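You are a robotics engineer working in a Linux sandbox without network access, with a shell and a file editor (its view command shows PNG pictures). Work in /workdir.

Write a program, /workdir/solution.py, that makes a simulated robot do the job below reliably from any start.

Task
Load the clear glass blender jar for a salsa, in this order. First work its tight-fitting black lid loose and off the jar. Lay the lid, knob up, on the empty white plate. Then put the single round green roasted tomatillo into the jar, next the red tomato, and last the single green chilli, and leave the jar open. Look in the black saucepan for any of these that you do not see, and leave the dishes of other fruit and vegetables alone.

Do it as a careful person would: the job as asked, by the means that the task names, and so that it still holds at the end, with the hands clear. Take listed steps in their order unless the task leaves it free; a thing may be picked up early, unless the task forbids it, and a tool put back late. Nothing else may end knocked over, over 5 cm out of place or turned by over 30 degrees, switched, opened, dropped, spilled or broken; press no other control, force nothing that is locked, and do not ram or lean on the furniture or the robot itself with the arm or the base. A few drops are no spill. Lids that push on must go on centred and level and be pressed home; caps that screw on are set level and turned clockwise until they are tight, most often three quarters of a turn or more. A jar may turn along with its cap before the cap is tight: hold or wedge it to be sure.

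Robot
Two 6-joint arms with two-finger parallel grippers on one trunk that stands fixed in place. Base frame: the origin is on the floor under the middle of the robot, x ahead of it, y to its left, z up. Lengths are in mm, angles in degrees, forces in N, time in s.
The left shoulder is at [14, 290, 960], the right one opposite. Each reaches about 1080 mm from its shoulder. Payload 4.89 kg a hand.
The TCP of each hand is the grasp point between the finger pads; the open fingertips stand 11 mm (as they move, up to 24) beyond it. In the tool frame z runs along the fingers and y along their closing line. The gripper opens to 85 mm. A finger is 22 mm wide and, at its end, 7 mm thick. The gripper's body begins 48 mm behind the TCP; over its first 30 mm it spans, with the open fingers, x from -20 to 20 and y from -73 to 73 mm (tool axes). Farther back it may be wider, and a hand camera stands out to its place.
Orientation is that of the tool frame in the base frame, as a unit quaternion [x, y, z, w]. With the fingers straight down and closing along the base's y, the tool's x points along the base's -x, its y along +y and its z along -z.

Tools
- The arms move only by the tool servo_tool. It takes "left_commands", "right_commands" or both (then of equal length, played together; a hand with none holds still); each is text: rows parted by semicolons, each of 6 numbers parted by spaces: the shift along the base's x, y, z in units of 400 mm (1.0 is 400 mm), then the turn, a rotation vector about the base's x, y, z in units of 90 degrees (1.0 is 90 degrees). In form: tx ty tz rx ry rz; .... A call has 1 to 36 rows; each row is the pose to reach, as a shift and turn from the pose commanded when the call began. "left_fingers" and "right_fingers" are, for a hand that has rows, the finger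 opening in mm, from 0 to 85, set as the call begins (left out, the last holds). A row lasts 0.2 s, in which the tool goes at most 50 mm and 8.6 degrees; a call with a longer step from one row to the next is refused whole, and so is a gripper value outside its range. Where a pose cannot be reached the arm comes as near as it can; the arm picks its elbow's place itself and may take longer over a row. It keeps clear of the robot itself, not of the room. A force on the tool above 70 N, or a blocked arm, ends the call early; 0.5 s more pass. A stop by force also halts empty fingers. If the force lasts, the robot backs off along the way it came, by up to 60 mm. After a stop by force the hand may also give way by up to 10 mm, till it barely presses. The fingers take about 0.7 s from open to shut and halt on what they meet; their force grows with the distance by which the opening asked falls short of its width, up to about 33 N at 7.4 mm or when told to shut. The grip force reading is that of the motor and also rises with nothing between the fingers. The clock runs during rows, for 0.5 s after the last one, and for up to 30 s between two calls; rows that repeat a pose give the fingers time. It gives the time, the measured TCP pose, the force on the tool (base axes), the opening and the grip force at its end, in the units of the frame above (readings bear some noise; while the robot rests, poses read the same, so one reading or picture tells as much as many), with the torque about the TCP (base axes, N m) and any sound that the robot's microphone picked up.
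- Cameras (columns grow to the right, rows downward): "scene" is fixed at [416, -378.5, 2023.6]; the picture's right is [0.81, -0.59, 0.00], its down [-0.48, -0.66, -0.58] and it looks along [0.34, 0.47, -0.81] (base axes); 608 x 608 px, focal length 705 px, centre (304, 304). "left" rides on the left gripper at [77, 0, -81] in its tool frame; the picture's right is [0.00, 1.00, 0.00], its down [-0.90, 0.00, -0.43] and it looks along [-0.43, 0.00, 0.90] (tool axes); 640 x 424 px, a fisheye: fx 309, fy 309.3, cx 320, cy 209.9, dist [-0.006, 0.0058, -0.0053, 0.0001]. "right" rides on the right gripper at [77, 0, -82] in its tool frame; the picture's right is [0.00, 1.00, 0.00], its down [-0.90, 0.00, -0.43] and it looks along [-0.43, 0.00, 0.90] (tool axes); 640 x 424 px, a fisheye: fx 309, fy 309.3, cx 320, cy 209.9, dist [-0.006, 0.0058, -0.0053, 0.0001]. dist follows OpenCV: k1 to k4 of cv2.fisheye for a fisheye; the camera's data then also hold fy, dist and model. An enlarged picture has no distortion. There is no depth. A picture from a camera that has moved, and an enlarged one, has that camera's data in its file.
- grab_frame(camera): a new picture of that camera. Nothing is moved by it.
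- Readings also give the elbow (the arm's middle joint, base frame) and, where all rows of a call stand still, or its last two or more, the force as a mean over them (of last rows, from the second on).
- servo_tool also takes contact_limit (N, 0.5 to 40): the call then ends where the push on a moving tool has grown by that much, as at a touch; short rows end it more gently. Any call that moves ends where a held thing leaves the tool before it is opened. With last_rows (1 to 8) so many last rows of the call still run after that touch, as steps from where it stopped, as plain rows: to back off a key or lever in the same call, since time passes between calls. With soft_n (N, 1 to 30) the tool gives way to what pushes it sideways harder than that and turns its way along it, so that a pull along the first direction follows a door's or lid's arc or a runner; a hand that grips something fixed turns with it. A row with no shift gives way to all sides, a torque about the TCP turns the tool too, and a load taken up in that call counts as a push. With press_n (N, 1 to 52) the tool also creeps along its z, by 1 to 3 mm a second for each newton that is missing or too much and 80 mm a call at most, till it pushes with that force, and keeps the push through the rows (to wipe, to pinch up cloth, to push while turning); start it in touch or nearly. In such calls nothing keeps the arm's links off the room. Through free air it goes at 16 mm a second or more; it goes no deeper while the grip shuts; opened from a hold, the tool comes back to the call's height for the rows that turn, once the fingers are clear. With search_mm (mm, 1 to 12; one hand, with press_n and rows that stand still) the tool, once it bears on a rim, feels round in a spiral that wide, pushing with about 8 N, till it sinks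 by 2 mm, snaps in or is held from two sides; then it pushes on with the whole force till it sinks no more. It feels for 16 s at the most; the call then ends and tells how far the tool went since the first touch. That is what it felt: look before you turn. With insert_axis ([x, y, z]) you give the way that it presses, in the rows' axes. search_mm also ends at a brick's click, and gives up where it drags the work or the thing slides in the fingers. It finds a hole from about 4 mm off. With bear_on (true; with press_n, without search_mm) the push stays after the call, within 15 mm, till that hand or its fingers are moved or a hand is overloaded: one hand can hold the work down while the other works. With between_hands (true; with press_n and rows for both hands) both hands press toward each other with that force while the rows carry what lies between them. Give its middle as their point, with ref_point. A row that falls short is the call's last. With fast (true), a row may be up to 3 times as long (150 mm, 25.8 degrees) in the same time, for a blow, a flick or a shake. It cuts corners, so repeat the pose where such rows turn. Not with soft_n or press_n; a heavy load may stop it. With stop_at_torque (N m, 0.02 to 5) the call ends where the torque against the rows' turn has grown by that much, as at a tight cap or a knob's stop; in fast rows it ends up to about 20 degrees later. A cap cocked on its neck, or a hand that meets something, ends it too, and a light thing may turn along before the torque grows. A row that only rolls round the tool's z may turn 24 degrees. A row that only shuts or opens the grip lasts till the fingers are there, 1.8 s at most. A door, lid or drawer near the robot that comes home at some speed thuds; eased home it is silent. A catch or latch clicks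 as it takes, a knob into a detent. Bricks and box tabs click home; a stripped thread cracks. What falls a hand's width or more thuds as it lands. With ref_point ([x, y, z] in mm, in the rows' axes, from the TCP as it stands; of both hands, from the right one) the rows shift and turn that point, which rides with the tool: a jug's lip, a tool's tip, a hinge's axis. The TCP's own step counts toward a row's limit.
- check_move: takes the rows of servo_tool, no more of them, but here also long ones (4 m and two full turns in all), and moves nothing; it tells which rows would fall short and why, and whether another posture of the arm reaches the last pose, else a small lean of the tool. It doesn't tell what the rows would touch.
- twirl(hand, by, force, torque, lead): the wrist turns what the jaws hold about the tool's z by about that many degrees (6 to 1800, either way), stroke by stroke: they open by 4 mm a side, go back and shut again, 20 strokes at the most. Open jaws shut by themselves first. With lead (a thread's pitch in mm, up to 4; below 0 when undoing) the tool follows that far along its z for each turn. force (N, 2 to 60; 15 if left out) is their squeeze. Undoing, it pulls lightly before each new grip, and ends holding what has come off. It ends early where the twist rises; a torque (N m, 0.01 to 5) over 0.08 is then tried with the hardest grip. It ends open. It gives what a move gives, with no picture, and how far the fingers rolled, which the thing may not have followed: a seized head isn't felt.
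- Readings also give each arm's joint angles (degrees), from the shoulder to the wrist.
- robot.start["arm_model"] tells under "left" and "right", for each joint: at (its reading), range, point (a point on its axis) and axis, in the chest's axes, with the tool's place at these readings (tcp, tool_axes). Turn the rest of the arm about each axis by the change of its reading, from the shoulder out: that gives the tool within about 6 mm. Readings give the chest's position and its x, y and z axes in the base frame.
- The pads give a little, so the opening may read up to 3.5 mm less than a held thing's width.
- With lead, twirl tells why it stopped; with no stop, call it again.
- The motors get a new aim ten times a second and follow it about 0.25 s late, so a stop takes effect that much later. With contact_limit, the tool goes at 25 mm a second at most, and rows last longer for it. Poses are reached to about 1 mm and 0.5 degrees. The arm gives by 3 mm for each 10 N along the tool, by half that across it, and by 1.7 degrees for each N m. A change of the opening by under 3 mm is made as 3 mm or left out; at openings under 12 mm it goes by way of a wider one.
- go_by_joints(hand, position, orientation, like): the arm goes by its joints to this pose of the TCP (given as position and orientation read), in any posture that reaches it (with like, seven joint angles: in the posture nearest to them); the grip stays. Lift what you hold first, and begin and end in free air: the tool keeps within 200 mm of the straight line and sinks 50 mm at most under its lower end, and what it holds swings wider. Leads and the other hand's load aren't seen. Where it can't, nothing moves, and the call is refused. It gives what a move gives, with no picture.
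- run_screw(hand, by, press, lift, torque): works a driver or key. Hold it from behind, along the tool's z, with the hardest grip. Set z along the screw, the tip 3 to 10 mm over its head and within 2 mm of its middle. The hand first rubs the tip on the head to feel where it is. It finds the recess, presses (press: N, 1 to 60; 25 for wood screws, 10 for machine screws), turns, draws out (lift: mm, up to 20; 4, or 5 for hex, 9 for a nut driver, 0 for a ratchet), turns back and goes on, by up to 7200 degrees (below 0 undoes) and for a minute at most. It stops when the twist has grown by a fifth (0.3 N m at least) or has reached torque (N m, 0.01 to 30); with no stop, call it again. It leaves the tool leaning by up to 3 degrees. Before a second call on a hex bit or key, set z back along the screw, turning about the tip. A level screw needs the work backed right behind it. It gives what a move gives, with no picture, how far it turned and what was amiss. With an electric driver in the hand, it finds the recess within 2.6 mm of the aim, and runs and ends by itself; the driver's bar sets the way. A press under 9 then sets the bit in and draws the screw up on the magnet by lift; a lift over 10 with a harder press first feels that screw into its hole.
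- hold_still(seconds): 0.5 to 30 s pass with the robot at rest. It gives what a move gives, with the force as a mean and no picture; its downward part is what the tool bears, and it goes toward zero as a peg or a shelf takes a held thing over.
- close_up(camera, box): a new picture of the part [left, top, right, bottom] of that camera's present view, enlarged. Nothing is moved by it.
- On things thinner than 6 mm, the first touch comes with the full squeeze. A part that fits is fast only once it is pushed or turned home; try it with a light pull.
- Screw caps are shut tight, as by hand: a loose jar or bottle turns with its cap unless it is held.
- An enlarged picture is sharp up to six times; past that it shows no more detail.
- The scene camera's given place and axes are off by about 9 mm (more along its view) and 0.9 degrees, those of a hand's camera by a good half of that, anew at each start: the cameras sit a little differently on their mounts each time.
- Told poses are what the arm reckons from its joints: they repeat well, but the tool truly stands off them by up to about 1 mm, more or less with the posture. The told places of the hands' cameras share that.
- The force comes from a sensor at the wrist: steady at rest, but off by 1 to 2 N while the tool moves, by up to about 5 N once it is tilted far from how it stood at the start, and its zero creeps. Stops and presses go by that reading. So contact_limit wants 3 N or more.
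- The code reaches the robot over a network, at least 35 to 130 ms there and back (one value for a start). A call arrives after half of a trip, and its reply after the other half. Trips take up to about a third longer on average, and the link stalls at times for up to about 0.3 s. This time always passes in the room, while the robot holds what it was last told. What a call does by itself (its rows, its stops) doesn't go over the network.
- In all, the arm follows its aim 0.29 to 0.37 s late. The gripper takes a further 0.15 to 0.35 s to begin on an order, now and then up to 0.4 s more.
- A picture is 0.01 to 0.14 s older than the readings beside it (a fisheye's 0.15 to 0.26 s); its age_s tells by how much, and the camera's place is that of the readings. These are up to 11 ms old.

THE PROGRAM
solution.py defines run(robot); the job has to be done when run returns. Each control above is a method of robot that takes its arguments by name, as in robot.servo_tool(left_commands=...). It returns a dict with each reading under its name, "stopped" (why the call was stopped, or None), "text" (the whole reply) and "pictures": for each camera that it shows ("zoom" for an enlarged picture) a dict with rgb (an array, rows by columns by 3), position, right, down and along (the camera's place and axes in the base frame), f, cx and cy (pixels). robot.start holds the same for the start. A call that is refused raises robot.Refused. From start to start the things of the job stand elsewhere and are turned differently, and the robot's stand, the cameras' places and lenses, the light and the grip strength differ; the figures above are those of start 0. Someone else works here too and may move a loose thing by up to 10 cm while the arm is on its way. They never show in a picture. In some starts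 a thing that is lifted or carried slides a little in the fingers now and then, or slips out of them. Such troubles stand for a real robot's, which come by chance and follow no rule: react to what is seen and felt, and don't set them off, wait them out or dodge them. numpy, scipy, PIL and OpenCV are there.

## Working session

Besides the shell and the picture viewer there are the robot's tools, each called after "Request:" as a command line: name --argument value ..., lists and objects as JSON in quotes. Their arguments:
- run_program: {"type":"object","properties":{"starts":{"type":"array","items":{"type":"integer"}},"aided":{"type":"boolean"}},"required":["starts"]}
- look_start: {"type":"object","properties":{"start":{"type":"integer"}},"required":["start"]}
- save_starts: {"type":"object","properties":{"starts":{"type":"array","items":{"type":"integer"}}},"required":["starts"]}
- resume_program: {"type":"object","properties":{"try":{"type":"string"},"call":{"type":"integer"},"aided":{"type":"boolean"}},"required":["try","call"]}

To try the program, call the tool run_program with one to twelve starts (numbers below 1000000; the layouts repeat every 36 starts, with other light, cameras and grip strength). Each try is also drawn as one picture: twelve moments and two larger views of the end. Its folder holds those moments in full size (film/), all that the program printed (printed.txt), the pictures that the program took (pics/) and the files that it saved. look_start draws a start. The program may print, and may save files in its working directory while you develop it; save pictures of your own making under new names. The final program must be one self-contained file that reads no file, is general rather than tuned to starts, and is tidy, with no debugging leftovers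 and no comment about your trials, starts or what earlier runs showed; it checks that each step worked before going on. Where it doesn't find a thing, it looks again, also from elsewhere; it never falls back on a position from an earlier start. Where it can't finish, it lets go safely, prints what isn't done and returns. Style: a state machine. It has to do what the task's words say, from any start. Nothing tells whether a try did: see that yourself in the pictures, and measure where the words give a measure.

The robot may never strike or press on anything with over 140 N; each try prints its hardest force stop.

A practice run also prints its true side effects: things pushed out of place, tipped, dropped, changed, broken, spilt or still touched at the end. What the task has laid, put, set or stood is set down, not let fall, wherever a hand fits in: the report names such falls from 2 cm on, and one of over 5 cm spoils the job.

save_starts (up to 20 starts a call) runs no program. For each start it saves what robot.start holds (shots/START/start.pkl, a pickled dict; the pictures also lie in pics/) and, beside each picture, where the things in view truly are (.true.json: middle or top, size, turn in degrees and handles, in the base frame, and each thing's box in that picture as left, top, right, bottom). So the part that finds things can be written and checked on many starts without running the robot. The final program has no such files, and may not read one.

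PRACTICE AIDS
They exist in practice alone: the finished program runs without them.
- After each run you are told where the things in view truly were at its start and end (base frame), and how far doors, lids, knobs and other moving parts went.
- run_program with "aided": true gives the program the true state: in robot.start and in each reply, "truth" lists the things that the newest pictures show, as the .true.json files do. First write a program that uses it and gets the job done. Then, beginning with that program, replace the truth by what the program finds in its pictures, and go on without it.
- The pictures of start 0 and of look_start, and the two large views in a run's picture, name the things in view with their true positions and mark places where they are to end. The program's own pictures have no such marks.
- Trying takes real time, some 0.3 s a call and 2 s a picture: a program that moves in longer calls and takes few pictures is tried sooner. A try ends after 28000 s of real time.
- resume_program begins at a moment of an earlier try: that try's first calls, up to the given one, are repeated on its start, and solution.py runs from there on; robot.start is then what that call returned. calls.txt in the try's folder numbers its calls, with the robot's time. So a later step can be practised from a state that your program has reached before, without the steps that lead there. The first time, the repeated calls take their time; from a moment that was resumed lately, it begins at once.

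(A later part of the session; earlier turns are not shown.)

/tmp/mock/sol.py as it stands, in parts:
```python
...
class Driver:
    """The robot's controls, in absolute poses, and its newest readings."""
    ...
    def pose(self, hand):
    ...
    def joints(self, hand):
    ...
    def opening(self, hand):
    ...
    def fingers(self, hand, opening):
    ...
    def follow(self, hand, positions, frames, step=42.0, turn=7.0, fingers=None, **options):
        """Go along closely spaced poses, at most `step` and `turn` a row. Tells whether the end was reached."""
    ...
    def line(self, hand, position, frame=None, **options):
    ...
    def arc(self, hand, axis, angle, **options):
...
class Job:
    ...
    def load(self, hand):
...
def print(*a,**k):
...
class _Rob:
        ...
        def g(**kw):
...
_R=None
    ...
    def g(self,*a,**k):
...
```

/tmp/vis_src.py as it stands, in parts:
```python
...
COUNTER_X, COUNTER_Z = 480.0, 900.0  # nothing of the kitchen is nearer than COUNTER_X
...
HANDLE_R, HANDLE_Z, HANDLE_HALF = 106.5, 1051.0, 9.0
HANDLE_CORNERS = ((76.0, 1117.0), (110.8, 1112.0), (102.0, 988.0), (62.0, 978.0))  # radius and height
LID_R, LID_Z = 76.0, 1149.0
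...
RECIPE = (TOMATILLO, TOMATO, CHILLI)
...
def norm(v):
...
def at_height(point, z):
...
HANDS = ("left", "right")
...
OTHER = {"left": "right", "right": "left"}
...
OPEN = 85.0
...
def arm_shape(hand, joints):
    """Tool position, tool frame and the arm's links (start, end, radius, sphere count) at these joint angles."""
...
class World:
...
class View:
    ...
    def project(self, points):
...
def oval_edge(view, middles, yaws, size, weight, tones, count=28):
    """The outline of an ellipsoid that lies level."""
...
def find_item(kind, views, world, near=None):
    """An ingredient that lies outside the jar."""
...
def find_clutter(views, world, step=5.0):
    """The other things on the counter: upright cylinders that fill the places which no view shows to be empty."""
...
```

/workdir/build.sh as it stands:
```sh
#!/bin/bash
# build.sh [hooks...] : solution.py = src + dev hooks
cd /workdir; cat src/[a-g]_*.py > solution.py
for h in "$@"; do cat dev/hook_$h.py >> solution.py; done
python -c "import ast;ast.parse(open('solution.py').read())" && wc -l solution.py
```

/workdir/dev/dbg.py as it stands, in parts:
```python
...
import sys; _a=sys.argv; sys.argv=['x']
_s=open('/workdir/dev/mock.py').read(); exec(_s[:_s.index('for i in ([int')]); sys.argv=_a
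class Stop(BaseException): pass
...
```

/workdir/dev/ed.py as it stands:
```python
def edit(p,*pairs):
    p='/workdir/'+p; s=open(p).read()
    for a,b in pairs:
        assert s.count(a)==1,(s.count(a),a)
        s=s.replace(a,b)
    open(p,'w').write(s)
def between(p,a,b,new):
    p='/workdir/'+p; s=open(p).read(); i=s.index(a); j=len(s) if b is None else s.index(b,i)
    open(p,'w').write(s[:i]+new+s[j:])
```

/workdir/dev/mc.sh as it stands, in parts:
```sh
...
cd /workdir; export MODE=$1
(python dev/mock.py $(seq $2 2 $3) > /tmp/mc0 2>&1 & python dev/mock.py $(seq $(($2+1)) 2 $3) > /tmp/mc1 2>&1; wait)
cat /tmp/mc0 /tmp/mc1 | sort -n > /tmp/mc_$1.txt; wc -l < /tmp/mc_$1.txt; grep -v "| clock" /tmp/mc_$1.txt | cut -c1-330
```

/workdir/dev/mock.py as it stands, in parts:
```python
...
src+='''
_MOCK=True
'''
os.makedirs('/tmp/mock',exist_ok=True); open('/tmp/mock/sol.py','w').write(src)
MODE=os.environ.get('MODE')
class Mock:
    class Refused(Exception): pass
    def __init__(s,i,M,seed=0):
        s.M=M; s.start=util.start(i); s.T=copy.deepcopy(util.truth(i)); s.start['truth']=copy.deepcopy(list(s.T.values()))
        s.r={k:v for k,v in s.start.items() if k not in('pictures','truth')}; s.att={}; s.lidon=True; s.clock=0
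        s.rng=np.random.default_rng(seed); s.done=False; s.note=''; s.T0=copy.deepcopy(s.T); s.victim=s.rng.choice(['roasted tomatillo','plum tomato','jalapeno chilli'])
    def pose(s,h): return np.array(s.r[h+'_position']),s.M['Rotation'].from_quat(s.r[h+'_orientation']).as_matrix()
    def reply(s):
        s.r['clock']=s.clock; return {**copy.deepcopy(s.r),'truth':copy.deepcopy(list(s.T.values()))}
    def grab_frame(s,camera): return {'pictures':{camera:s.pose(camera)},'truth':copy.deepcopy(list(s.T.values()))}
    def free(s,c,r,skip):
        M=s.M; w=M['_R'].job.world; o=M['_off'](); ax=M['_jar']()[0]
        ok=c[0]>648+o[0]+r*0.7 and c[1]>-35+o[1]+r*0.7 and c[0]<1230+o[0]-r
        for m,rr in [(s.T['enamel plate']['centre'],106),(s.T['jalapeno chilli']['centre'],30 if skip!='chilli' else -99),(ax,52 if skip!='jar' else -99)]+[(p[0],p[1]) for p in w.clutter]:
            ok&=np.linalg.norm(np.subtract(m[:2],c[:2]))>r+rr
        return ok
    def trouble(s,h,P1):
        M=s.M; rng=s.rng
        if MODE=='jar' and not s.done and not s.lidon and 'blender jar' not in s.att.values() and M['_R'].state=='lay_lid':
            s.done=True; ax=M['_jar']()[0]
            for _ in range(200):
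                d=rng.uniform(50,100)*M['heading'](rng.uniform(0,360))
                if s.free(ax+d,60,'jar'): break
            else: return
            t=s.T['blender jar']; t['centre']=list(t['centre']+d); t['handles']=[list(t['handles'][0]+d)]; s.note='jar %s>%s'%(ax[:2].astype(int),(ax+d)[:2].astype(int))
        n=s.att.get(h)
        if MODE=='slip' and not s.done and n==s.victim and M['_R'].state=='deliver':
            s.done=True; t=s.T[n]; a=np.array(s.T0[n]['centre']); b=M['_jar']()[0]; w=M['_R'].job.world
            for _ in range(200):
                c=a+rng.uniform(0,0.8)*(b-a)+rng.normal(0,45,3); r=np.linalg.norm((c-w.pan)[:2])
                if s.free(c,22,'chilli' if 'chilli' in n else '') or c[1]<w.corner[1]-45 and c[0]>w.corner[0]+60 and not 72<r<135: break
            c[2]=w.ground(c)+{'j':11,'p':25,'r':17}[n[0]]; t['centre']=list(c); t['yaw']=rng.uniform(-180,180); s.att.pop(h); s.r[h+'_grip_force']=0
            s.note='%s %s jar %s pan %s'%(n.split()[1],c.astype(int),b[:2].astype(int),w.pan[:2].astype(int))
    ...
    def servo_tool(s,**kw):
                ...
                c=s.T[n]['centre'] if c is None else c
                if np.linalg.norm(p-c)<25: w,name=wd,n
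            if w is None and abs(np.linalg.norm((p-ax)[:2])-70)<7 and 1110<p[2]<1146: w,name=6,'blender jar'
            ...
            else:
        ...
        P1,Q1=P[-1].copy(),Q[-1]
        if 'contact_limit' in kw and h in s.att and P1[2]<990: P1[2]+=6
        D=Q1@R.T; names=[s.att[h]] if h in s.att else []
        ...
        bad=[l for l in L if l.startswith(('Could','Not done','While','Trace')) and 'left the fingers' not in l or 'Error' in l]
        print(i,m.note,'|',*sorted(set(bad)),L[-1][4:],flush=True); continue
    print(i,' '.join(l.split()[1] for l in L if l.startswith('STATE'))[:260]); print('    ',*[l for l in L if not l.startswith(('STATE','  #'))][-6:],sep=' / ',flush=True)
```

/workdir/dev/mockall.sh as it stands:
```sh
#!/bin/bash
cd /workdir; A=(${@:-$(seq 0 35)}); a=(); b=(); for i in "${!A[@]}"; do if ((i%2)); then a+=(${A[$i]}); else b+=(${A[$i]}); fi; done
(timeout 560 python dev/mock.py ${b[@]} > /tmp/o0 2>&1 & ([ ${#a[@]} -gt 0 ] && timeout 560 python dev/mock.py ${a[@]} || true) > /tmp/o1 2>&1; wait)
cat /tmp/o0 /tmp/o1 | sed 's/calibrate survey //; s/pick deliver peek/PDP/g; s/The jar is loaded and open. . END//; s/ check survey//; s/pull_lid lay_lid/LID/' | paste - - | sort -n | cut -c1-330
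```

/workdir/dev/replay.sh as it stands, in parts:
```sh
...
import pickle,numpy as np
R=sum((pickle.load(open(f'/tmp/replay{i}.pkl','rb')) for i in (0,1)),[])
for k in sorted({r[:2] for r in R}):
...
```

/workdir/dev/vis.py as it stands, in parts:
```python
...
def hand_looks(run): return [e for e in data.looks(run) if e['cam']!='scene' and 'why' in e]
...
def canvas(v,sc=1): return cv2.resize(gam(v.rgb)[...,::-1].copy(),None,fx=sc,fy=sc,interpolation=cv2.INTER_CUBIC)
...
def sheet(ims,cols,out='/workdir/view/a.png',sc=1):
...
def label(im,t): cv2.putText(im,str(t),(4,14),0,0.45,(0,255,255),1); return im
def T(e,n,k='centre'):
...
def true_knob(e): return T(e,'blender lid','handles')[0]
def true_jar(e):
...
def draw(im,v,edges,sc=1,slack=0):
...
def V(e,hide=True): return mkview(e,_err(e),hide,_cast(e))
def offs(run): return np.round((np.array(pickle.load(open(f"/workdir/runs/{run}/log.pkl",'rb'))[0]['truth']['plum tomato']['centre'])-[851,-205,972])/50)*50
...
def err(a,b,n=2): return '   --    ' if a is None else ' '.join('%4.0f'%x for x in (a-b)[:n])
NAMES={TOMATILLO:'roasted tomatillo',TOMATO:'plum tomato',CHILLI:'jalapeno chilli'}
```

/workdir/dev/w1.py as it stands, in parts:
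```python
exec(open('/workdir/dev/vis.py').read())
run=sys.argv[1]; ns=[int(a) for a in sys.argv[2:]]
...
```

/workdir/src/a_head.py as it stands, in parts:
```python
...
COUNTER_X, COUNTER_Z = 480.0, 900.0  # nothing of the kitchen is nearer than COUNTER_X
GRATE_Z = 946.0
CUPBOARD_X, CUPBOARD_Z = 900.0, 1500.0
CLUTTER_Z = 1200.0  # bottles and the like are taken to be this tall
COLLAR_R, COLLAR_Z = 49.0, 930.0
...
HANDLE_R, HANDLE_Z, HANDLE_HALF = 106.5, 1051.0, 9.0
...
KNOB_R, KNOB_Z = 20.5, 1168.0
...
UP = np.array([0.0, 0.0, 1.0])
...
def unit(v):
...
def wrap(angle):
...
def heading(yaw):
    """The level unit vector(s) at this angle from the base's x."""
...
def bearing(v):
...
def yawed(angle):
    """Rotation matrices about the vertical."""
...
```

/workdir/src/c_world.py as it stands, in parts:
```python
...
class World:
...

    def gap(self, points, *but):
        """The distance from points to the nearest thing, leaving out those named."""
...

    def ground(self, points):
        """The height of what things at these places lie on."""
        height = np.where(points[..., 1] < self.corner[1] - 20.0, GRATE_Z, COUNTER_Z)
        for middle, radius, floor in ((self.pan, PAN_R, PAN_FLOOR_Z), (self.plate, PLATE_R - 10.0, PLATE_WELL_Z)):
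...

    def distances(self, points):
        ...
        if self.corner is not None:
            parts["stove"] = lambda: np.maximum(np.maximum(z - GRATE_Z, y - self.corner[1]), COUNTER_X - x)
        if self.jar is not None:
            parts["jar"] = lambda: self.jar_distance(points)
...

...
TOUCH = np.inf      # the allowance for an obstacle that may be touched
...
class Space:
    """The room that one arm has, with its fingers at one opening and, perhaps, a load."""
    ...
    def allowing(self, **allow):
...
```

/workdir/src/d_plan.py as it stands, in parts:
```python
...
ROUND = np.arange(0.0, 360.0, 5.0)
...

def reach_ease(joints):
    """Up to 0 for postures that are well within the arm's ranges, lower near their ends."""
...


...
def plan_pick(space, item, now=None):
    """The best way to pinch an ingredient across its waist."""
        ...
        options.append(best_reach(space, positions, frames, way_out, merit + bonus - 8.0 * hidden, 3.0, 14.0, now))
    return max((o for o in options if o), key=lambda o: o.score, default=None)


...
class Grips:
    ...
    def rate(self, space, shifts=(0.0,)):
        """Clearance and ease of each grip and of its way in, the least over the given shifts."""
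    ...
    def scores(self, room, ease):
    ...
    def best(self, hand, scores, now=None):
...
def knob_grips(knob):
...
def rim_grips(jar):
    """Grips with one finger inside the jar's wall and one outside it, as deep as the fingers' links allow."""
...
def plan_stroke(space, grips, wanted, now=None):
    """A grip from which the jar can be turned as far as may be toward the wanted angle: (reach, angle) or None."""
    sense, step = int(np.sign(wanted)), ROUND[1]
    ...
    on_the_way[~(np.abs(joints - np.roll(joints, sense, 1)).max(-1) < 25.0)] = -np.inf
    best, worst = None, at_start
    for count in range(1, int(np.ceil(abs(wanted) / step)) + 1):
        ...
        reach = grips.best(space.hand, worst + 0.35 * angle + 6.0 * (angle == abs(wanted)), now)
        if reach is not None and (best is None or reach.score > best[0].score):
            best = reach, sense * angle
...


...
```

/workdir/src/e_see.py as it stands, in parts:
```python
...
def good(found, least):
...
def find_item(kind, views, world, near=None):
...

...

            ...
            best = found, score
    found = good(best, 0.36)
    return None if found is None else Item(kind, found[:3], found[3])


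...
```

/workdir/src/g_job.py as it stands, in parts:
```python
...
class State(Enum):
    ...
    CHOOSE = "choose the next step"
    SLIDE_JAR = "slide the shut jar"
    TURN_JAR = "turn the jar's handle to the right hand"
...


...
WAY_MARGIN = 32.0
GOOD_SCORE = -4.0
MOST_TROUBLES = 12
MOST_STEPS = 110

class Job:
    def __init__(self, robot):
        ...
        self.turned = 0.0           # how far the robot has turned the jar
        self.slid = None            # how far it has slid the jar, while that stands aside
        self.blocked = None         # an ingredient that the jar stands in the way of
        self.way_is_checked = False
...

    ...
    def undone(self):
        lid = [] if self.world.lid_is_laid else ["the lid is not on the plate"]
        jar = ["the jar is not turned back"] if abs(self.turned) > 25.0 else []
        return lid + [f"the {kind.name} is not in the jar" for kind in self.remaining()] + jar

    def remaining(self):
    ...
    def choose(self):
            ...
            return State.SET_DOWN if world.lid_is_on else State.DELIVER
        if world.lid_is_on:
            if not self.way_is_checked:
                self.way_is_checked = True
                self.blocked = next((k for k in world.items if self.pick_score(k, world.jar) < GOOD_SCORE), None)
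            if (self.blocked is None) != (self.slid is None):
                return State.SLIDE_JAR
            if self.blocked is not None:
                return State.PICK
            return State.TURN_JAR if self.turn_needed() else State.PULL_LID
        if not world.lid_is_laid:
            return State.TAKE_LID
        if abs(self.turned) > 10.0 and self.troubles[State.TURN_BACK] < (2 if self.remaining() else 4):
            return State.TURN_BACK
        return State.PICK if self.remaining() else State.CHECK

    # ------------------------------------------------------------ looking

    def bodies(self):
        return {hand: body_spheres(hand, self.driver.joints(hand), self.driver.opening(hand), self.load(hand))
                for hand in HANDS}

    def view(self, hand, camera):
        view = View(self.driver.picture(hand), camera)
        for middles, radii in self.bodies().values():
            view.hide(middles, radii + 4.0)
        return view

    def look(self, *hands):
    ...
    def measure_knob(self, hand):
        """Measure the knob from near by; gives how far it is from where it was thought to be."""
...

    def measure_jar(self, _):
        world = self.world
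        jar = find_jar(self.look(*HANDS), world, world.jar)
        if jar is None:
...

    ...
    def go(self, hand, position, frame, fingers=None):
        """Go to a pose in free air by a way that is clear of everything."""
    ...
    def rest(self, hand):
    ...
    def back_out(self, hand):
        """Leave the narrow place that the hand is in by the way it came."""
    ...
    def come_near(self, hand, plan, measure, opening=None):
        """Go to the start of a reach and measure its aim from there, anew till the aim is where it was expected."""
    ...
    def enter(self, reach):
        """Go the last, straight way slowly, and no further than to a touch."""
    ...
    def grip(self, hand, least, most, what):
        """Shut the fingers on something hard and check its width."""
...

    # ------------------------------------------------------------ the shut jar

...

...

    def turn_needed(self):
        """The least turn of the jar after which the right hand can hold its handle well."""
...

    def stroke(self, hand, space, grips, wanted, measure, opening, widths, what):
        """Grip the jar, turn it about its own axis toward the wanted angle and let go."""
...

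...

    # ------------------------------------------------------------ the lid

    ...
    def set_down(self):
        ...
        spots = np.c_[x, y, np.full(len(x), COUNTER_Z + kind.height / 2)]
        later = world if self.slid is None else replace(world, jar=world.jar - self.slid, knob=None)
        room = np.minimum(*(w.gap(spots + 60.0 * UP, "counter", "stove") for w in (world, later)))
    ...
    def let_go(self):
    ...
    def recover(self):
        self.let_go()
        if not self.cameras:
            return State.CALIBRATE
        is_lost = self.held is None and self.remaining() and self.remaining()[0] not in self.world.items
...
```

```bash
cd /workdir && cat > dev/w2.py <<'E'
exec(open('/workdir/dev/vis.py').read())
R=sum((pickle.load(open(f'/tmp/replay{i}.pkl','rb')) for i in (0,1)),[])
_fit=fit; AWAY=[None]
def fit(views, outline, guesses, spacing, slack, keep=6):
    if AWAY[0] is not None and len(guesses): guesses=guesses[norm((guesses[:,:3]-AWAY[0])[:,:2])>45]
    return _fit(views, outline, guesses, spacing, slack, keep)
ims=[]
for r in R:
    if r[0] in('chilli','tomatillo','tomato') and r[6]>0.375:
        k=[k for k in RECIPE if k.name==r[0]][0]; run=r[2]; G=hand_looks(run); i=[os.path.basename(e['file']) for e in G].index(r[3]); g=G[i-3:i+1] if r[1]=='survey' else G[i:i+1]; e=g[-1]; o=offs(run); j,hy=true_jar(e)
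        w=World(jar=j,handle=hy,knob=true_knob(e),corner=o+[648,-35,900],pan=o+[850.5,-241,947],plate=at_height(T(e,'enamel plate'),900),clutter=e['world']['clutter'])
        vs=[V(x) for x in g]
        if not w.clutter: w.clutter=find_clutter(vs,w)
        AWAY[0]=T(e,NAMES[k])
        for v in vs:
            it=find_item(k,[v],w)
            if it is not None:
                print(r[0],run,r[1],'true %.2f false %.2f'%(r[5],SC[-1]),np.round(it.middle),AWAY[0],'jar',j[:2].round())
                im=canvas(v,3); draw(im,v,[oval_edge(v,it.middle[None],np.array([it.yaw]),(k.length,k.width,k.height),1.,(np.array(k.tone),))],3,1.75)
                u=(v.project(it.middle)*3).astype(int); im=cv2.copyMakeBorder(im,150,150,150,150,0)[u[1]:u[1]+300,u[0]:u[0]+300].copy(); ims.append(label(im,f'{k.name} {run} {SC[-1]:.2f}'))
sheet(ims,4)
E
python dev/w2.py
```

```text
tomato 018_start40 survey true 0.58 false 0.38 [1087.  415.  925.] [ 851. -205.  972.] jar [854. 298.]
tomatillo 019_start48 survey true 0.55 false 0.40 [948. 311. 917.] [ 939. -335.  964.] jar [908.  89.]
tomatillo 020_start57 survey true 0.57 false 0.42 [1041.  556.  917.] [ 939. -285.  964.] jar [774. 123.]
chilli 026_start70 measure_item true 0.63 false 0.37 [1114.  211.  912.] [1082.  232.  911.] jar [882.  50.]
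chilli 026_start94 survey true 0.66 false 0.44 [1039.  167.  912.] [1002.  163.  911.] jar [760. 211.]
chilli 018_start47 measure_item true 0.73 false 0.45 [1079.  203.  912.] [1041.  200.  911.] jar [848. 113.]
chilli 018_start47 measure_item true 0.74 false 0.45 [1079.  203.  912.] [1041.  200.  911.] jar [848. 113.]
chilli 019_start49 survey true 0.66 false 0.48 [915. 559. 912.] [919. 596. 911.] jar [863.  86.]
chilli 020_start58 measure_item true 0.69 false 0.53 [1034.  154.  912.] [1002.  164.  911.] jar [762. 142.]
chilli 020_start58 measure_item true 0.65 false 0.41 [1034.  153.  912.] [1002.  164.  911.] jar [762. 142.]
chilli 020_start62 survey true 0.65 false 0.58 [1010.  459.  912.] [1034.  487.  911.] jar [947. 125.]
chilli 020_start62 survey true 0.65 false 0.44 [1039.  370.  912.] [1074.  396.  910.] jar [944. 123.]
```

View /workdir/view/a.png

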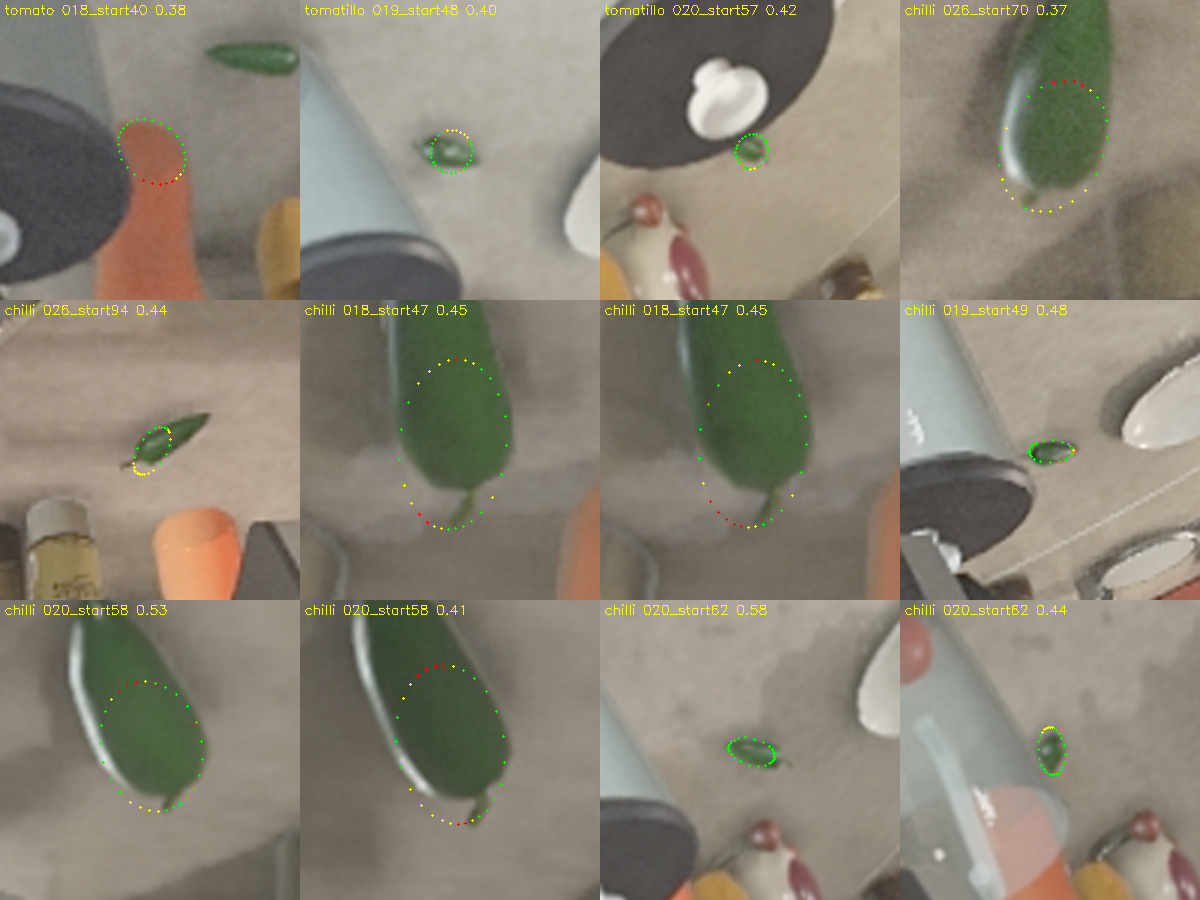

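```bash
cd /workdir && python - <<'E'
exec(open('dev/ed.py').read())
edit('src/e_see.py',("good(best, 0.36)","good(best, 0.4)"))
edit('src/g_job.py',
("""        jar = ["the jar is not turned back"] if abs(self.turned) > 25.0 else []
""","""        is_astray = abs(self.turned) > 25.0 or (self.slid is not None and norm(self.slid) > 40.0)
        jar = ["the jar does not stand as it stood"] if is_astray else []
"""),
("""        if world.lid_is_on:
            if not self.way_is_checked:
                self.way_is_checked = True
                self.blocked = next((k for k in world.items if self.pick_score(k, world.jar) < GOOD_SCORE), None)
            if (self.blocked is None) != (self.slid is None):
                return State.SLIDE_JAR
            if self.blocked is not None:
                return State.PICK
            return State.TURN_JAR if self.turn_needed() else State.PULL_LID
        if not world.lid_is_laid:
            return State.TAKE_LID
""","""        if not world.lid_is_on and not world.lid_is_laid:
            return State.TAKE_LID
        if self.blocked in self.loaded:
            self.blocked = None
        if not self.way_is_checked and self.slid is None:
            kinds = [kind for kind in self.remaining()[:None if world.lid_is_on else 1] if kind in world.items]
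            self.blocked = next((kind for kind in kinds if self.pick_score(kind, world.jar) < GOOD_SCORE), None)
        self.way_is_checked = True
        if (self.blocked is None) != (self.slid is None) and self.troubles[State.SLIDE_JAR] < 4:
            return State.SLIDE_JAR
        if self.blocked is not None:
            return State.PICK
        if world.lid_is_on:
            return State.TURN_JAR if self.turn_needed() else State.PULL_LID
"""),
("""    def measure_jar(self, _):
        world = self.world
""","""    def measure_jar(self, hand):
        world = self.world
        if world.lid_is_on:
            return self.measure_knob(hand)
"""),
("""        self.let_go()
        if not self.cameras:""","""        self.let_go()
        self.way_is_checked = False
        if not self.cameras:"""),
('SLIDE_JAR = "slide the shut jar"','SLIDE_JAR = "slide the jar"'),
("GOOD_SCORE = -4.0\n","GOOD_SCORE = -4.0\nWALL_OPENING = 36.0\n"),
)
between('src/g_job.py','    # ------------------------------------------------------------ the shut jar','    def turn_needed(self):','''    # ------------------------------------------------------------ the jar

    def knob_space(self, hand):
        return self.space(hand, OPEN).allowing(lid=10.0)

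    def jar_grips(self, hand):
        """The room for a hand that moves the jar, and its grips: on the shut jar's knob, or on the open one's wall."""
        if self.world.lid_is_on:
            return Space(self.world, hand, OPEN, allow={"lid": 10.0}), knob_grips(self.world.knob)
        return Space(self.world, hand, WALL_OPENING), rim_grips(self.world.jar)

    def seize_jar(self, hand, plan):
        is_shut = self.world.lid_is_on
        self.rest(OTHER[hand])
        reach = self.come_near(hand, plan, self.measure_jar, OPEN if is_shut else WALL_OPENING)
        self.enter(reach)
        self.grip(hand, *((30.0, 48.0, "the knob") if is_shut else (1.5, 16.0, "the jar's wall")))
        return reach

    def leave_jar(self, hand, way_out):
        self.driver.fingers(hand, OPEN if self.world.lid_is_on else WALL_OPENING)
        self.way_out[hand] = self.driver.pose(hand)[0] + way_out
        self.back_out(hand)
        self.measure_jar(hand)

    def pick_score(self, kind, jar):
        """How well an ingredient could be picked up with the jar at this place."""
        world = self.world.with_jar_at(jar)
        reaches = [plan_pick(Space(world, hand, OPEN), world.items[kind]) for hand in HANDS]
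        return max(score_of(reach) for reach in reaches)

    def plan_slide(self, hand, shift):
        """The open jar stays upright only if it is dragged square to the wall that is gripped."""
        space, grips = self.jar_grips(hand)
        if not self.world.lid_is_on:
            grips.merit[:, np.abs(heading(ROUND) @ unit(shift)) < 0.99] = -np.inf
        here = grips.scores(*grips.rate(space))
        free = space.allowing(jar=TOUCH, handle=TOUCH, lid=TOUCH, knob=TOUCH)
        there = grips.scores(*grips.rate(free, (shift / 2, shift)))
        return grips.best(hand, np.minimum(here, there), self.driver.joints(hand))

    def shift_that_frees(self, kind):
        """The least slide of the jar after which the ingredient can be picked up well, or None."""
        world = self.world
        for length in (70.0, 100.0, 130.0):
            shifts = []
            for shift in length * heading(np.arange(0.0, 360.0, 30.0)):
                jar = world.jar + shift
                way = np.linspace(world.jar, jar, 6)[1:, None] + np.array([15.0, 120.0, 220.0])[:, None] * UP
                room = world.gap(way, "counter", "jar", "handle", "lid", "knob") - (COLLAR_R, HANDLE_R, HANDLE_R)
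                if jar[0] >= min(world.corner[0] + COLLAR_R + 10.0, world.jar[0]) and room.min() > 12.0:
                    shifts.append((self.pick_score(kind, jar), shift))
            for score, shift in sorted(shifts, key=lambda pair: -pair[0]):
                if score >= GOOD_SCORE + 4.0 and any(self.plan_slide(hand, shift) for hand in HANDS):
                    return shift
        return None

    def slide_jar(self):
        """Slide the jar out of the way of an ingredient, or back to its place."""
        world, driver = self.world, self.driver
        shift = self.shift_that_frees(self.blocked) if self.slid is None else -self.slid
        if shift is None:
            self.blocked = None
            return State.CHOOSE
        hand = max(HANDS, key=lambda hand: score_of(self.plan_slide(hand, shift)))
        reach = self.seize_jar(hand, lambda: self.plan_slide(hand, shift))
        start, lift = driver.pose(hand)[0], 6.0 * UP * world.lid_is_on
        for position, step in ((start + lift, 3.0), (start + lift + shift, 7.0), (start + shift, 3.0)):
            if not driver.line(hand, position, step=step):
                break
        home = world.jar if self.slid is None else world.jar - self.slid
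        self.world = world.with_jar_at(world.jar + (driver.pose(hand)[0] - start) * (1, 1, 0))
        try:
            self.leave_jar(hand, reach.way_out)
        finally:
            self.slid = self.world.jar - home if norm(self.world.jar - home) > 20.0 else None
        return State.CHOOSE

''')
between('src/g_job.py','    def stroke(self','    # ------------------------------------------------------------ the lid','''    def stroke(self, wanted):
        """Grip the jar, turn it about its own axis toward the wanted angle and let go."""
        world, angles = self.world, {}

        def plan(hand):
            reach, angles[hand] = plan_stroke(*self.jar_grips(hand), wanted, self.driver.joints(hand))
            return reach

        hand = "left" if world.lid_is_on else max(HANDS, key=lambda hand: score_of(plan(hand)))
        reach = self.seize_jar(hand, lambda: plan(hand))
        self.driver.arc(hand, world.jar, angles[hand], turn=5.0)
        turn = angles[hand] + wrap(bearing((self.driver.pose(hand)[1] @ reach.frame.T)[:, 0]) - angles[hand])
        self.turned += turn
        world.handle = None if world.handle is None else wrap(world.handle + turn)
        self.leave_jar(hand, yawed(turn) @ reach.way_out)

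    def turn_jar(self):
        self.stroke(self.turn_needed())
        return State.CHOOSE

    def turn_back(self):
        self.stroke(-self.turned)
        return State.CHOOSE

''')
edit('src/g_job.py',("later = world if self.slid is None else replace(world, jar=world.jar - self.slid, knob=None)","later = world if self.slid is None else world.with_jar_at(world.jar - self.slid)"))
edit('src/c_world.py',("""    def gap(self""","""    def with_jar_at(self, jar):
        return replace(self, jar=jar, knob=at_height(jar, KNOB_Z) if self.lid_is_on else self.knob)

    def gap(self"""),
("""            parts["stove"] = lambda: np.maximum(np.maximum(z - GRATE_Z, y - self.corner[1]), COUNTER_X - x)
""","""            beside = y - self.corner[1]
            parts["stove"] = lambda: np.maximum(np.minimum(np.maximum(z - STOVE_Z, beside),
                                                           np.maximum(z - GRATE_Z, beside + STOVE_RIM)), COUNTER_X - x)
"""),("self.corner[1] - 20.0, GRATE_Z","self.corner[1] - STOVE_RIM, GRATE_Z"))
edit('src/a_head.py',("GRATE_Z = 946.0\n","STOVE_Z, GRATE_Z, STOVE_RIM = 926.0, 946.0, 30.0\n"))
edit('src/d_plan.py',("def reach_ease(joints):","def score_of(reach):\n    return -np.inf if reach is None else reach.score\n\n\ndef reach_ease(joints):"),
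("wanted angle: (reach, angle) or None.","wanted angle, and how far that is."),
("best, worst = None, at_start","best, worst = (None, 0.0), at_start"),
("if reach is not None and (best is None or reach.score > best[0].score):","if score_of(reach) > score_of(best[0]):"),
("return max((o for o in options if o), key=lambda o: o.score, default=None)","return max(options, key=score_of)"))
E
grep -n "world = self.world\|world, .* = self.world" src/g_job.py | wc -l; sed -n '/def pick(self)/,/def deliver/p' src/g_job.py
```

```text
22
    def pick(self):
        world = self.world
        kind = self.blocked if world.lid_is_on else self.remaining()[0]
        if kind not in world.items:
            raise Trouble(f"the {kind.name} has not been found")

        def worth(hand):
            reach = plan_pick(Space(world, hand, OPEN), world.items[kind])
            if reach is None:
                return -np.inf
            delivers = world.lid_is_on or plan_drop(Space(world, hand, OPEN), kind, np.zeros(3)) is not None
            return reach.score + 30.0 * delivers

        hand = max(HANDS, key=worth)
        self.rest(OTHER[hand])
        reach = self.come_near(hand, lambda: plan_pick(self.space(hand), world.items[kind], self.driver.joints(hand)),
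                               lambda _: self.measure_item(hand, kind), spread_for(kind))
        self.enter(reach)
        self.squeeze(hand, kind)
        item = world.items.pop(kind)
        self.take(hand, kind, item.middle, item.spheres())
        self.back_out(hand)
        return State.CHOOSE

    def deliver(self):
```

```bash
cd /workdir && python - <<'E'
exec(open('dev/ed.py').read())
edit('src/g_job.py',
("        self.slid = None            # how far it has slid the jar, while that stands aside\n","        self.home = None            # where the jar belongs, while the robot has slid it aside\n"),
("(self.slid is not None and norm(self.slid) > 40.0)","(self.home is not None and norm(self.world.jar - self.home) > 40.0)"),
("later = world if self.slid is None else world.with_jar_at(world.jar - self.slid)","later = world if self.home is None else world.with_jar_at(self.home)"),
)
between('src/g_job.py',"        if self.blocked in self.loaded:","        if world.lid_is_on:\n            return State.TURN_JAR","""        self.review_way()
        if (self.blocked is None) != (self.home is None) and self.troubles[State.SLIDE_JAR] < 4:
            return State.SLIDE_JAR
        if self.blocked is not None and self.home is not None:
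            return State.PICK
""")
edit('src/g_job.py',("""        return State.PICK if self.remaining() else State.CHECK
""","""        return State.PICK if self.remaining() else State.CHECK

    def review_way(self):
        \"\"\"Note whether the jar is in the way: of any ingredient while it is shut, and later of the next one.\"\"\"
        world = self.world
        if self.blocked not in world.items:
            self.blocked = None
        if self.home is not None and norm(world.jar - self.home) < 20.0:
            self.home = None
        if self.home is None and not self.way_is_checked:
            kinds = [kind for kind in self.remaining()[:None if world.lid_is_on else 1] if kind in world.items]
            self.blocked = next((kind for kind in kinds if self.pick_score(kind, world.jar) < GOOD_SCORE), None)
        self.way_is_checked = True
"""))
between('src/g_job.py',"        shift = self.shift_that_frees(self.blocked) if","    def turn_needed(self):","""        shift = self.shift_that_frees(self.blocked) if self.home is None else self.home - world.jar
        if shift is None:
            self.blocked = None
            return State.CHOOSE
        hand = max(HANDS, key=lambda hand: score_of(self.plan_slide(hand, shift)))
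        reach = self.seize_jar(hand, lambda: self.plan_slide(hand, shift))
        start, lift = driver.pose(hand)[0], 6.0 * UP * world.lid_is_on
        driver.line(hand, start + lift, step=3.0)
        driver.line(hand, start + lift + shift, step=9.0, contact_limit=15.0)
        driver.line(hand, at_height(driver.pose(hand)[0], start[2]), step=3.0)
        self.home = world.jar if self.home is None else self.home
        self.world = world.with_jar_at(world.jar + (driver.pose(hand)[0] - start) * (1, 1, 0))
        self.leave_jar(hand, reach.way_out)
        return State.CHOOSE

""")
edit('dev/mock.py',("if 'contact_limit' in kw and h in s.att","if kw.get('contact_limit',99)<5 and h in s.att"),
("if s.free(c,22,'chilli' if 'chilli' in n else '') or c[1]<w.corner[1]-45 and c[0]>w.corner[0]+60 and not 72<r<135: break","if (s.free(c,22,'chilli' if 'chilli' in n else '') or c[1]<w.corner[1]-45 and c[0]>w.corner[0]+60 and not 72<r<135) and (n=='plum tomato' or np.linalg.norm((c-s.T['plum tomato']['centre'])[:2])>50): break"),
("print(i,m.note,'|',*sorted(set(bad))","print(i,m.note,'slides',o.count('STATE slide_jar'),'|',*sorted(set(bad))"))
E
awk 'length>120' src/*.py; (MODE=jar python dev/mock.py 30 55 58 66 36 > /tmp/a &  MODE=slip python dev/mock.py 3 18 28 29 34 39 > /tmp/b; wait); cat /tmp/a /tmp/b | cut -c1-300
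```

```text
30 jar [782 118]>[842 157] slides 2 | Could not pick an ingredient up: the left hand cannot reach it. clock 279 calls 158 cpu 15 troubles 1
55 jar [725   2]>[743  94] slides 2 | Could not pick an ingredient up: the left hand cannot reach it. clock 271 calls 155 cpu 27 troubles 1
58 jar [759 210]>[763 304] slides 2 | clock 254 calls 136 cpu 19 troubles 0
66 jar [782 118]>[858 155] slides 2 | Could not pick an ingredient up: the left hand cannot reach it. clock 280 calls 158 cpu 17 troubles 1
36 jar [1021   98]>[1076   55] slides 0 | Could not turn the jar back: the left hand cannot reach it. Not done: the jar does not stand as it stood. clock 408 calls 221 cpu 11 troubles 4
3 chilli [1073  152  911] jar [914 201] pan [ 900 -241] slides 4 | clock 341 calls 177 cpu 17 troubles 1
18 chilli [912  43 911] jar [803  37] pan [ 800 -291] slides 2 | clock 277 calls 147 cpu 21 troubles 1
28 tomato [ 837 -165  925] jar [867 -53] pan [ 800 -391] slides 0 | clock 275 calls 140 cpu 18 troubles 1
29 chilli [907 -33 911] jar [796 -57] pan [ 850 -341] slides 12 | Could not pick an ingredient up: the left hand cannot reach it. Not done: the chilli is not in the jar. clock 320 calls 196 cpu 35 troubles 13
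34 tomatillo [1016  -14  917] jar [883  72] pan [ 900 -241] slides 12 | Could not pick an ingredient up: the left hand cannot reach it. Not done: the tomatillo is not in the jar; the tomato is not in the jar; the chilli is not in the jar. clock 301 calls 187 cpu 83 troubles 13
39 chilli [1021  145  911] jar [914 201] pan [ 900 -241] slides 4 | clock 345 calls 178 cpu 16 troubles 1
```

```bash
cd /workdir && cat > /tmp/dbg_slide.py <<'E'
import sys,os; sys.argv=['x']+sys.argv[1:]
s=open('/workdir/dev/mock.py').read()
s=s.replace("_MOCK=True\n","""_MOCK=True
_stf=Job.shift_that_frees
def _dbg(self,kind):
    import sys; world=self.world
    sys.stderr.write(str((world.jar,world.handle,world.items[kind].middle,world.items[kind].yaw,world.corner,world.plate))+chr(10))
    for length in (70.,130.):
        for a in np.arange(0,360,30.):
            shift=length*heading(a); jar=world.jar+shift
            way = np.linspace(world.jar, jar, 6)[1:, None] + np.array([15.0, 120.0, 220.0])[:, None] * UP
            room = world.gap(way, "counter", "jar", "handle", "lid", "knob") - (COLLAR_R, HANDLE_R, HANDLE_R)
            if room.min()>0: sys.stderr.write('%d %d room %.0f pick %.1f slide %s'%(length,a,room.min(),self.pick_score(kind,jar),[round(score_of(self.plan_slide(h,shift)),1) for h in HANDS])+chr(10))
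    sys.exit()
Job.shift_that_frees=_dbg
""")
exec(s)
E
MODE=slip python /tmp/dbg_slide.py 29; MODE=slip python /tmp/dbg_slide.py 34
```

```text
(array([796.76922502, -57.03543996, 900.        ]), np.float64(133.0), array([907.27151324, -33.04104325, 911.        ]), -172.53682827232828, array([ 648., -135.,  900.]), array([802., 386., 900.]))
(array([883.99329245,  72.02791303, 900.        ]), np.float64(6.9999999999999805), array([1016.45057918,  -14.20588828,  917.        ]), 103.872057900313, array([698., -35., 900.]), array([809., 434., 900.]))
70 0 room 1 pick -inf slide [np.float64(-4.0), np.float64(-11.0)]
70 30 room 8 pick -inf slide [np.float64(2.8), -inf]
70 60 room 13 pick -12.6 slide [np.float64(2.7), np.float64(-10.8)]
70 90 room 15 pick -inf slide [np.float64(2.8), np.float64(-2.4)]
70 120 room 13 pick -inf slide [np.float64(4.4), np.float64(-2.3)]
70 150 room 8 pick -inf slide [np.float64(0.5), np.float64(-2.3)]
70 180 room 1 pick -inf slide [np.float64(2.3), np.float64(-2.9)]
130 0 room 1 pick -inf slide [-inf, -inf]
130 30 room 14 pick -5.2 slide [np.float64(-2.3), -inf]
130 60 room 23 pick -4.8 slide [np.float64(2.7), -inf]
130 90 room 27 pick -inf slide [np.float64(2.8), np.float64(-7.2)]
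130 120 room 23 pick -inf slide [np.float64(4.4), np.float64(-2.3)]
130 150 room 14 pick -inf slide [np.float64(0.5), np.float64(-2.3)]
130 180 room 1 pick -3.8 slide [np.float64(2.3), np.float64(-2.9)]
```

```bash
cd /workdir && python - <<'E'
exec(open('dev/ed.py').read())
between('src/g_job.py',"    def shift_that_frees(self, kind):","    def slide_jar(self):","""    def shift_that_frees(self, kind):
        \"\"\"A short slide of the jar after which the ingredient can be picked up well, or at least better; or None.\"\"\"
        world = self.world
        best, to_beat = None, self.pick_score(kind, world.jar) + 3.0
        for length in (70.0, 100.0, 130.0):
            for shift in length * heading(np.arange(0.0, 360.0, 30.0)):
                score = self.pick_score(kind, world.jar + shift) if world.has_room_to_slide(shift) else -np.inf
                if score > to_beat and any(self.plan_slide(hand, shift) for hand in HANDS):
                    best, to_beat = shift, score
            if best is not None and to_beat >= GOOD_SCORE + 4.0:
                break
        return best

""")
edit('src/c_world.py',("""    def ground(self""","""    def has_room_to_slide(self, shift):
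        \"\"\"Whether the jar would stay on the counter and clear of other things.\"\"\"
        around = heading(np.arange(0.0, 360.0, 15.0))
        toward_handle = around if self.handle is None else heading(np.array([self.handle]))
        hull = [radius * around + height * UP for radius, height in ((COLLAR_R, 12.0), (60.0, 90.0), (LID_R, 240.0))]
        hull += [(out + HANDLE_HALF) * toward_handle + (z - COUNTER_Z) * UP for out, z in HANDLE_CORNERS]
        way = np.linspace(self.jar, self.jar + shift, 8)[:, None] + np.vstack(hull)
        room = self.gap(way, "counter", "jar", "handle", "lid", "knob").min(-1)
        stays_on_top = (self.jar + shift)[0] >= min(self.corner[0] + COLLAR_R + 10.0, self.jar[0])
        return stays_on_top and room.min() >= min(15.0, room[0] - 1.0)

    def ground(self"""))
E
awk 'length>120' src/*.py; (MODE=slip python dev/mock.py 29 > /tmp/a &  MODE=slip python dev/mock.py 34 > /tmp/b; wait); cat /tmp/a /tmp/b | cut -c1-300; dev/mockall.sh 3 10 11 17 22 27 30 0
```

```text
29 chilli [907 -33 911] jar [796 -57] pan [ 850 -341] slides 2 | clock 264 calls 144 cpu 25 troubles 1
34 tomatillo [1016  -14  917] jar [883  72] pan [ 900 -241] slides 2 | clock 316 calls 164 cpu 25 troubles 1
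0 turn_jar turn_jar LID turn_back turn_back PDP pick deliver set_down PDP PDP	     /  clock 281 calls 152 cpu 6 troubles 0
3 slide_jar pick set_down slide_jar LID PDP PDP PDP	     /  clock 270 calls 135 cpu 10 troubles 0
10 slide_jar LID PDP PDP PDP	     /  clock 181 calls 101 cpu 18 troubles 0
11 slide_jar pick set_down slide_jar LID PDP PDP PDP	     /  clock 256 calls 133 cpu 17 troubles 0
17 slide_jar pick set_down slide_jar turn_jar LID turn_back PDP PDP PDP	     /  clock 287 calls 150 cpu 19 troubles 0
22 slide_jar pick set_down slide_jar LID PDP PDP PDP	     /  clock 255 calls 133 cpu 18 troubles 0
27 slide_jar pick set_down slide_jar turn_jar LID turn_back PDP PDP PDP	     /  clock 281 calls 150 cpu 20 troubles 0
30 turn_jar LID turn_back PDP PDP PDP	     /  clock 210 calls 119 cpu 11 troubles 0
```

```bash
cd /workdir && cat > dev/hook_fault.py <<'E'


# ======================= DEV: fault injection =======================
_F={}
_review0=Job.review_way
def _review(self):
    _review0(self)
    if not _F:
        rng=np.random.default_rng(int(_R.start['pictures']['left']['rgb'].sum()))
        _F.update(victim=rng.choice(_VICTIMS),share=rng.uniform(0.25,0.8))
        if self.blocked is not None and _SKIP: self.blocked=None; _F['victim']=None
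        print('FAULT',_F['victim'],round(_F['share'],2))
Job.review_way=_review
_travel0=Driver.travel
def _travel(self,hand,way,**o):
    j=_R.job; h=j.held
    if h is not None and h.hand==hand and (h.kind.name if h.kind else 'lid')==_F.get('victim') and _R.state in('deliver','lay_lid'):
        _F['victim']=None
        joints=np.vstack([np.linspace(a,b,400) for a,b in zip(way,way[1:])]); p,f,_=arm_shape(hand,joints[:int(len(joints)*_F['share'])])
        self.follow(hand,p,f); a=self.asked[hand]; print('DROP at',np.round(self.pose(hand)[0]))
        self.fingers(hand,self.opening(hand)+12); self.fingers(hand,a); return False
    return _travel0(self,hand,way,**o)
Driver.travel=_travel
_VICTIMS=['lid','lid','tomato','tomatillo']; _SKIP=True
E
./build.sh log fault
```

```text
2028 solution.py
```

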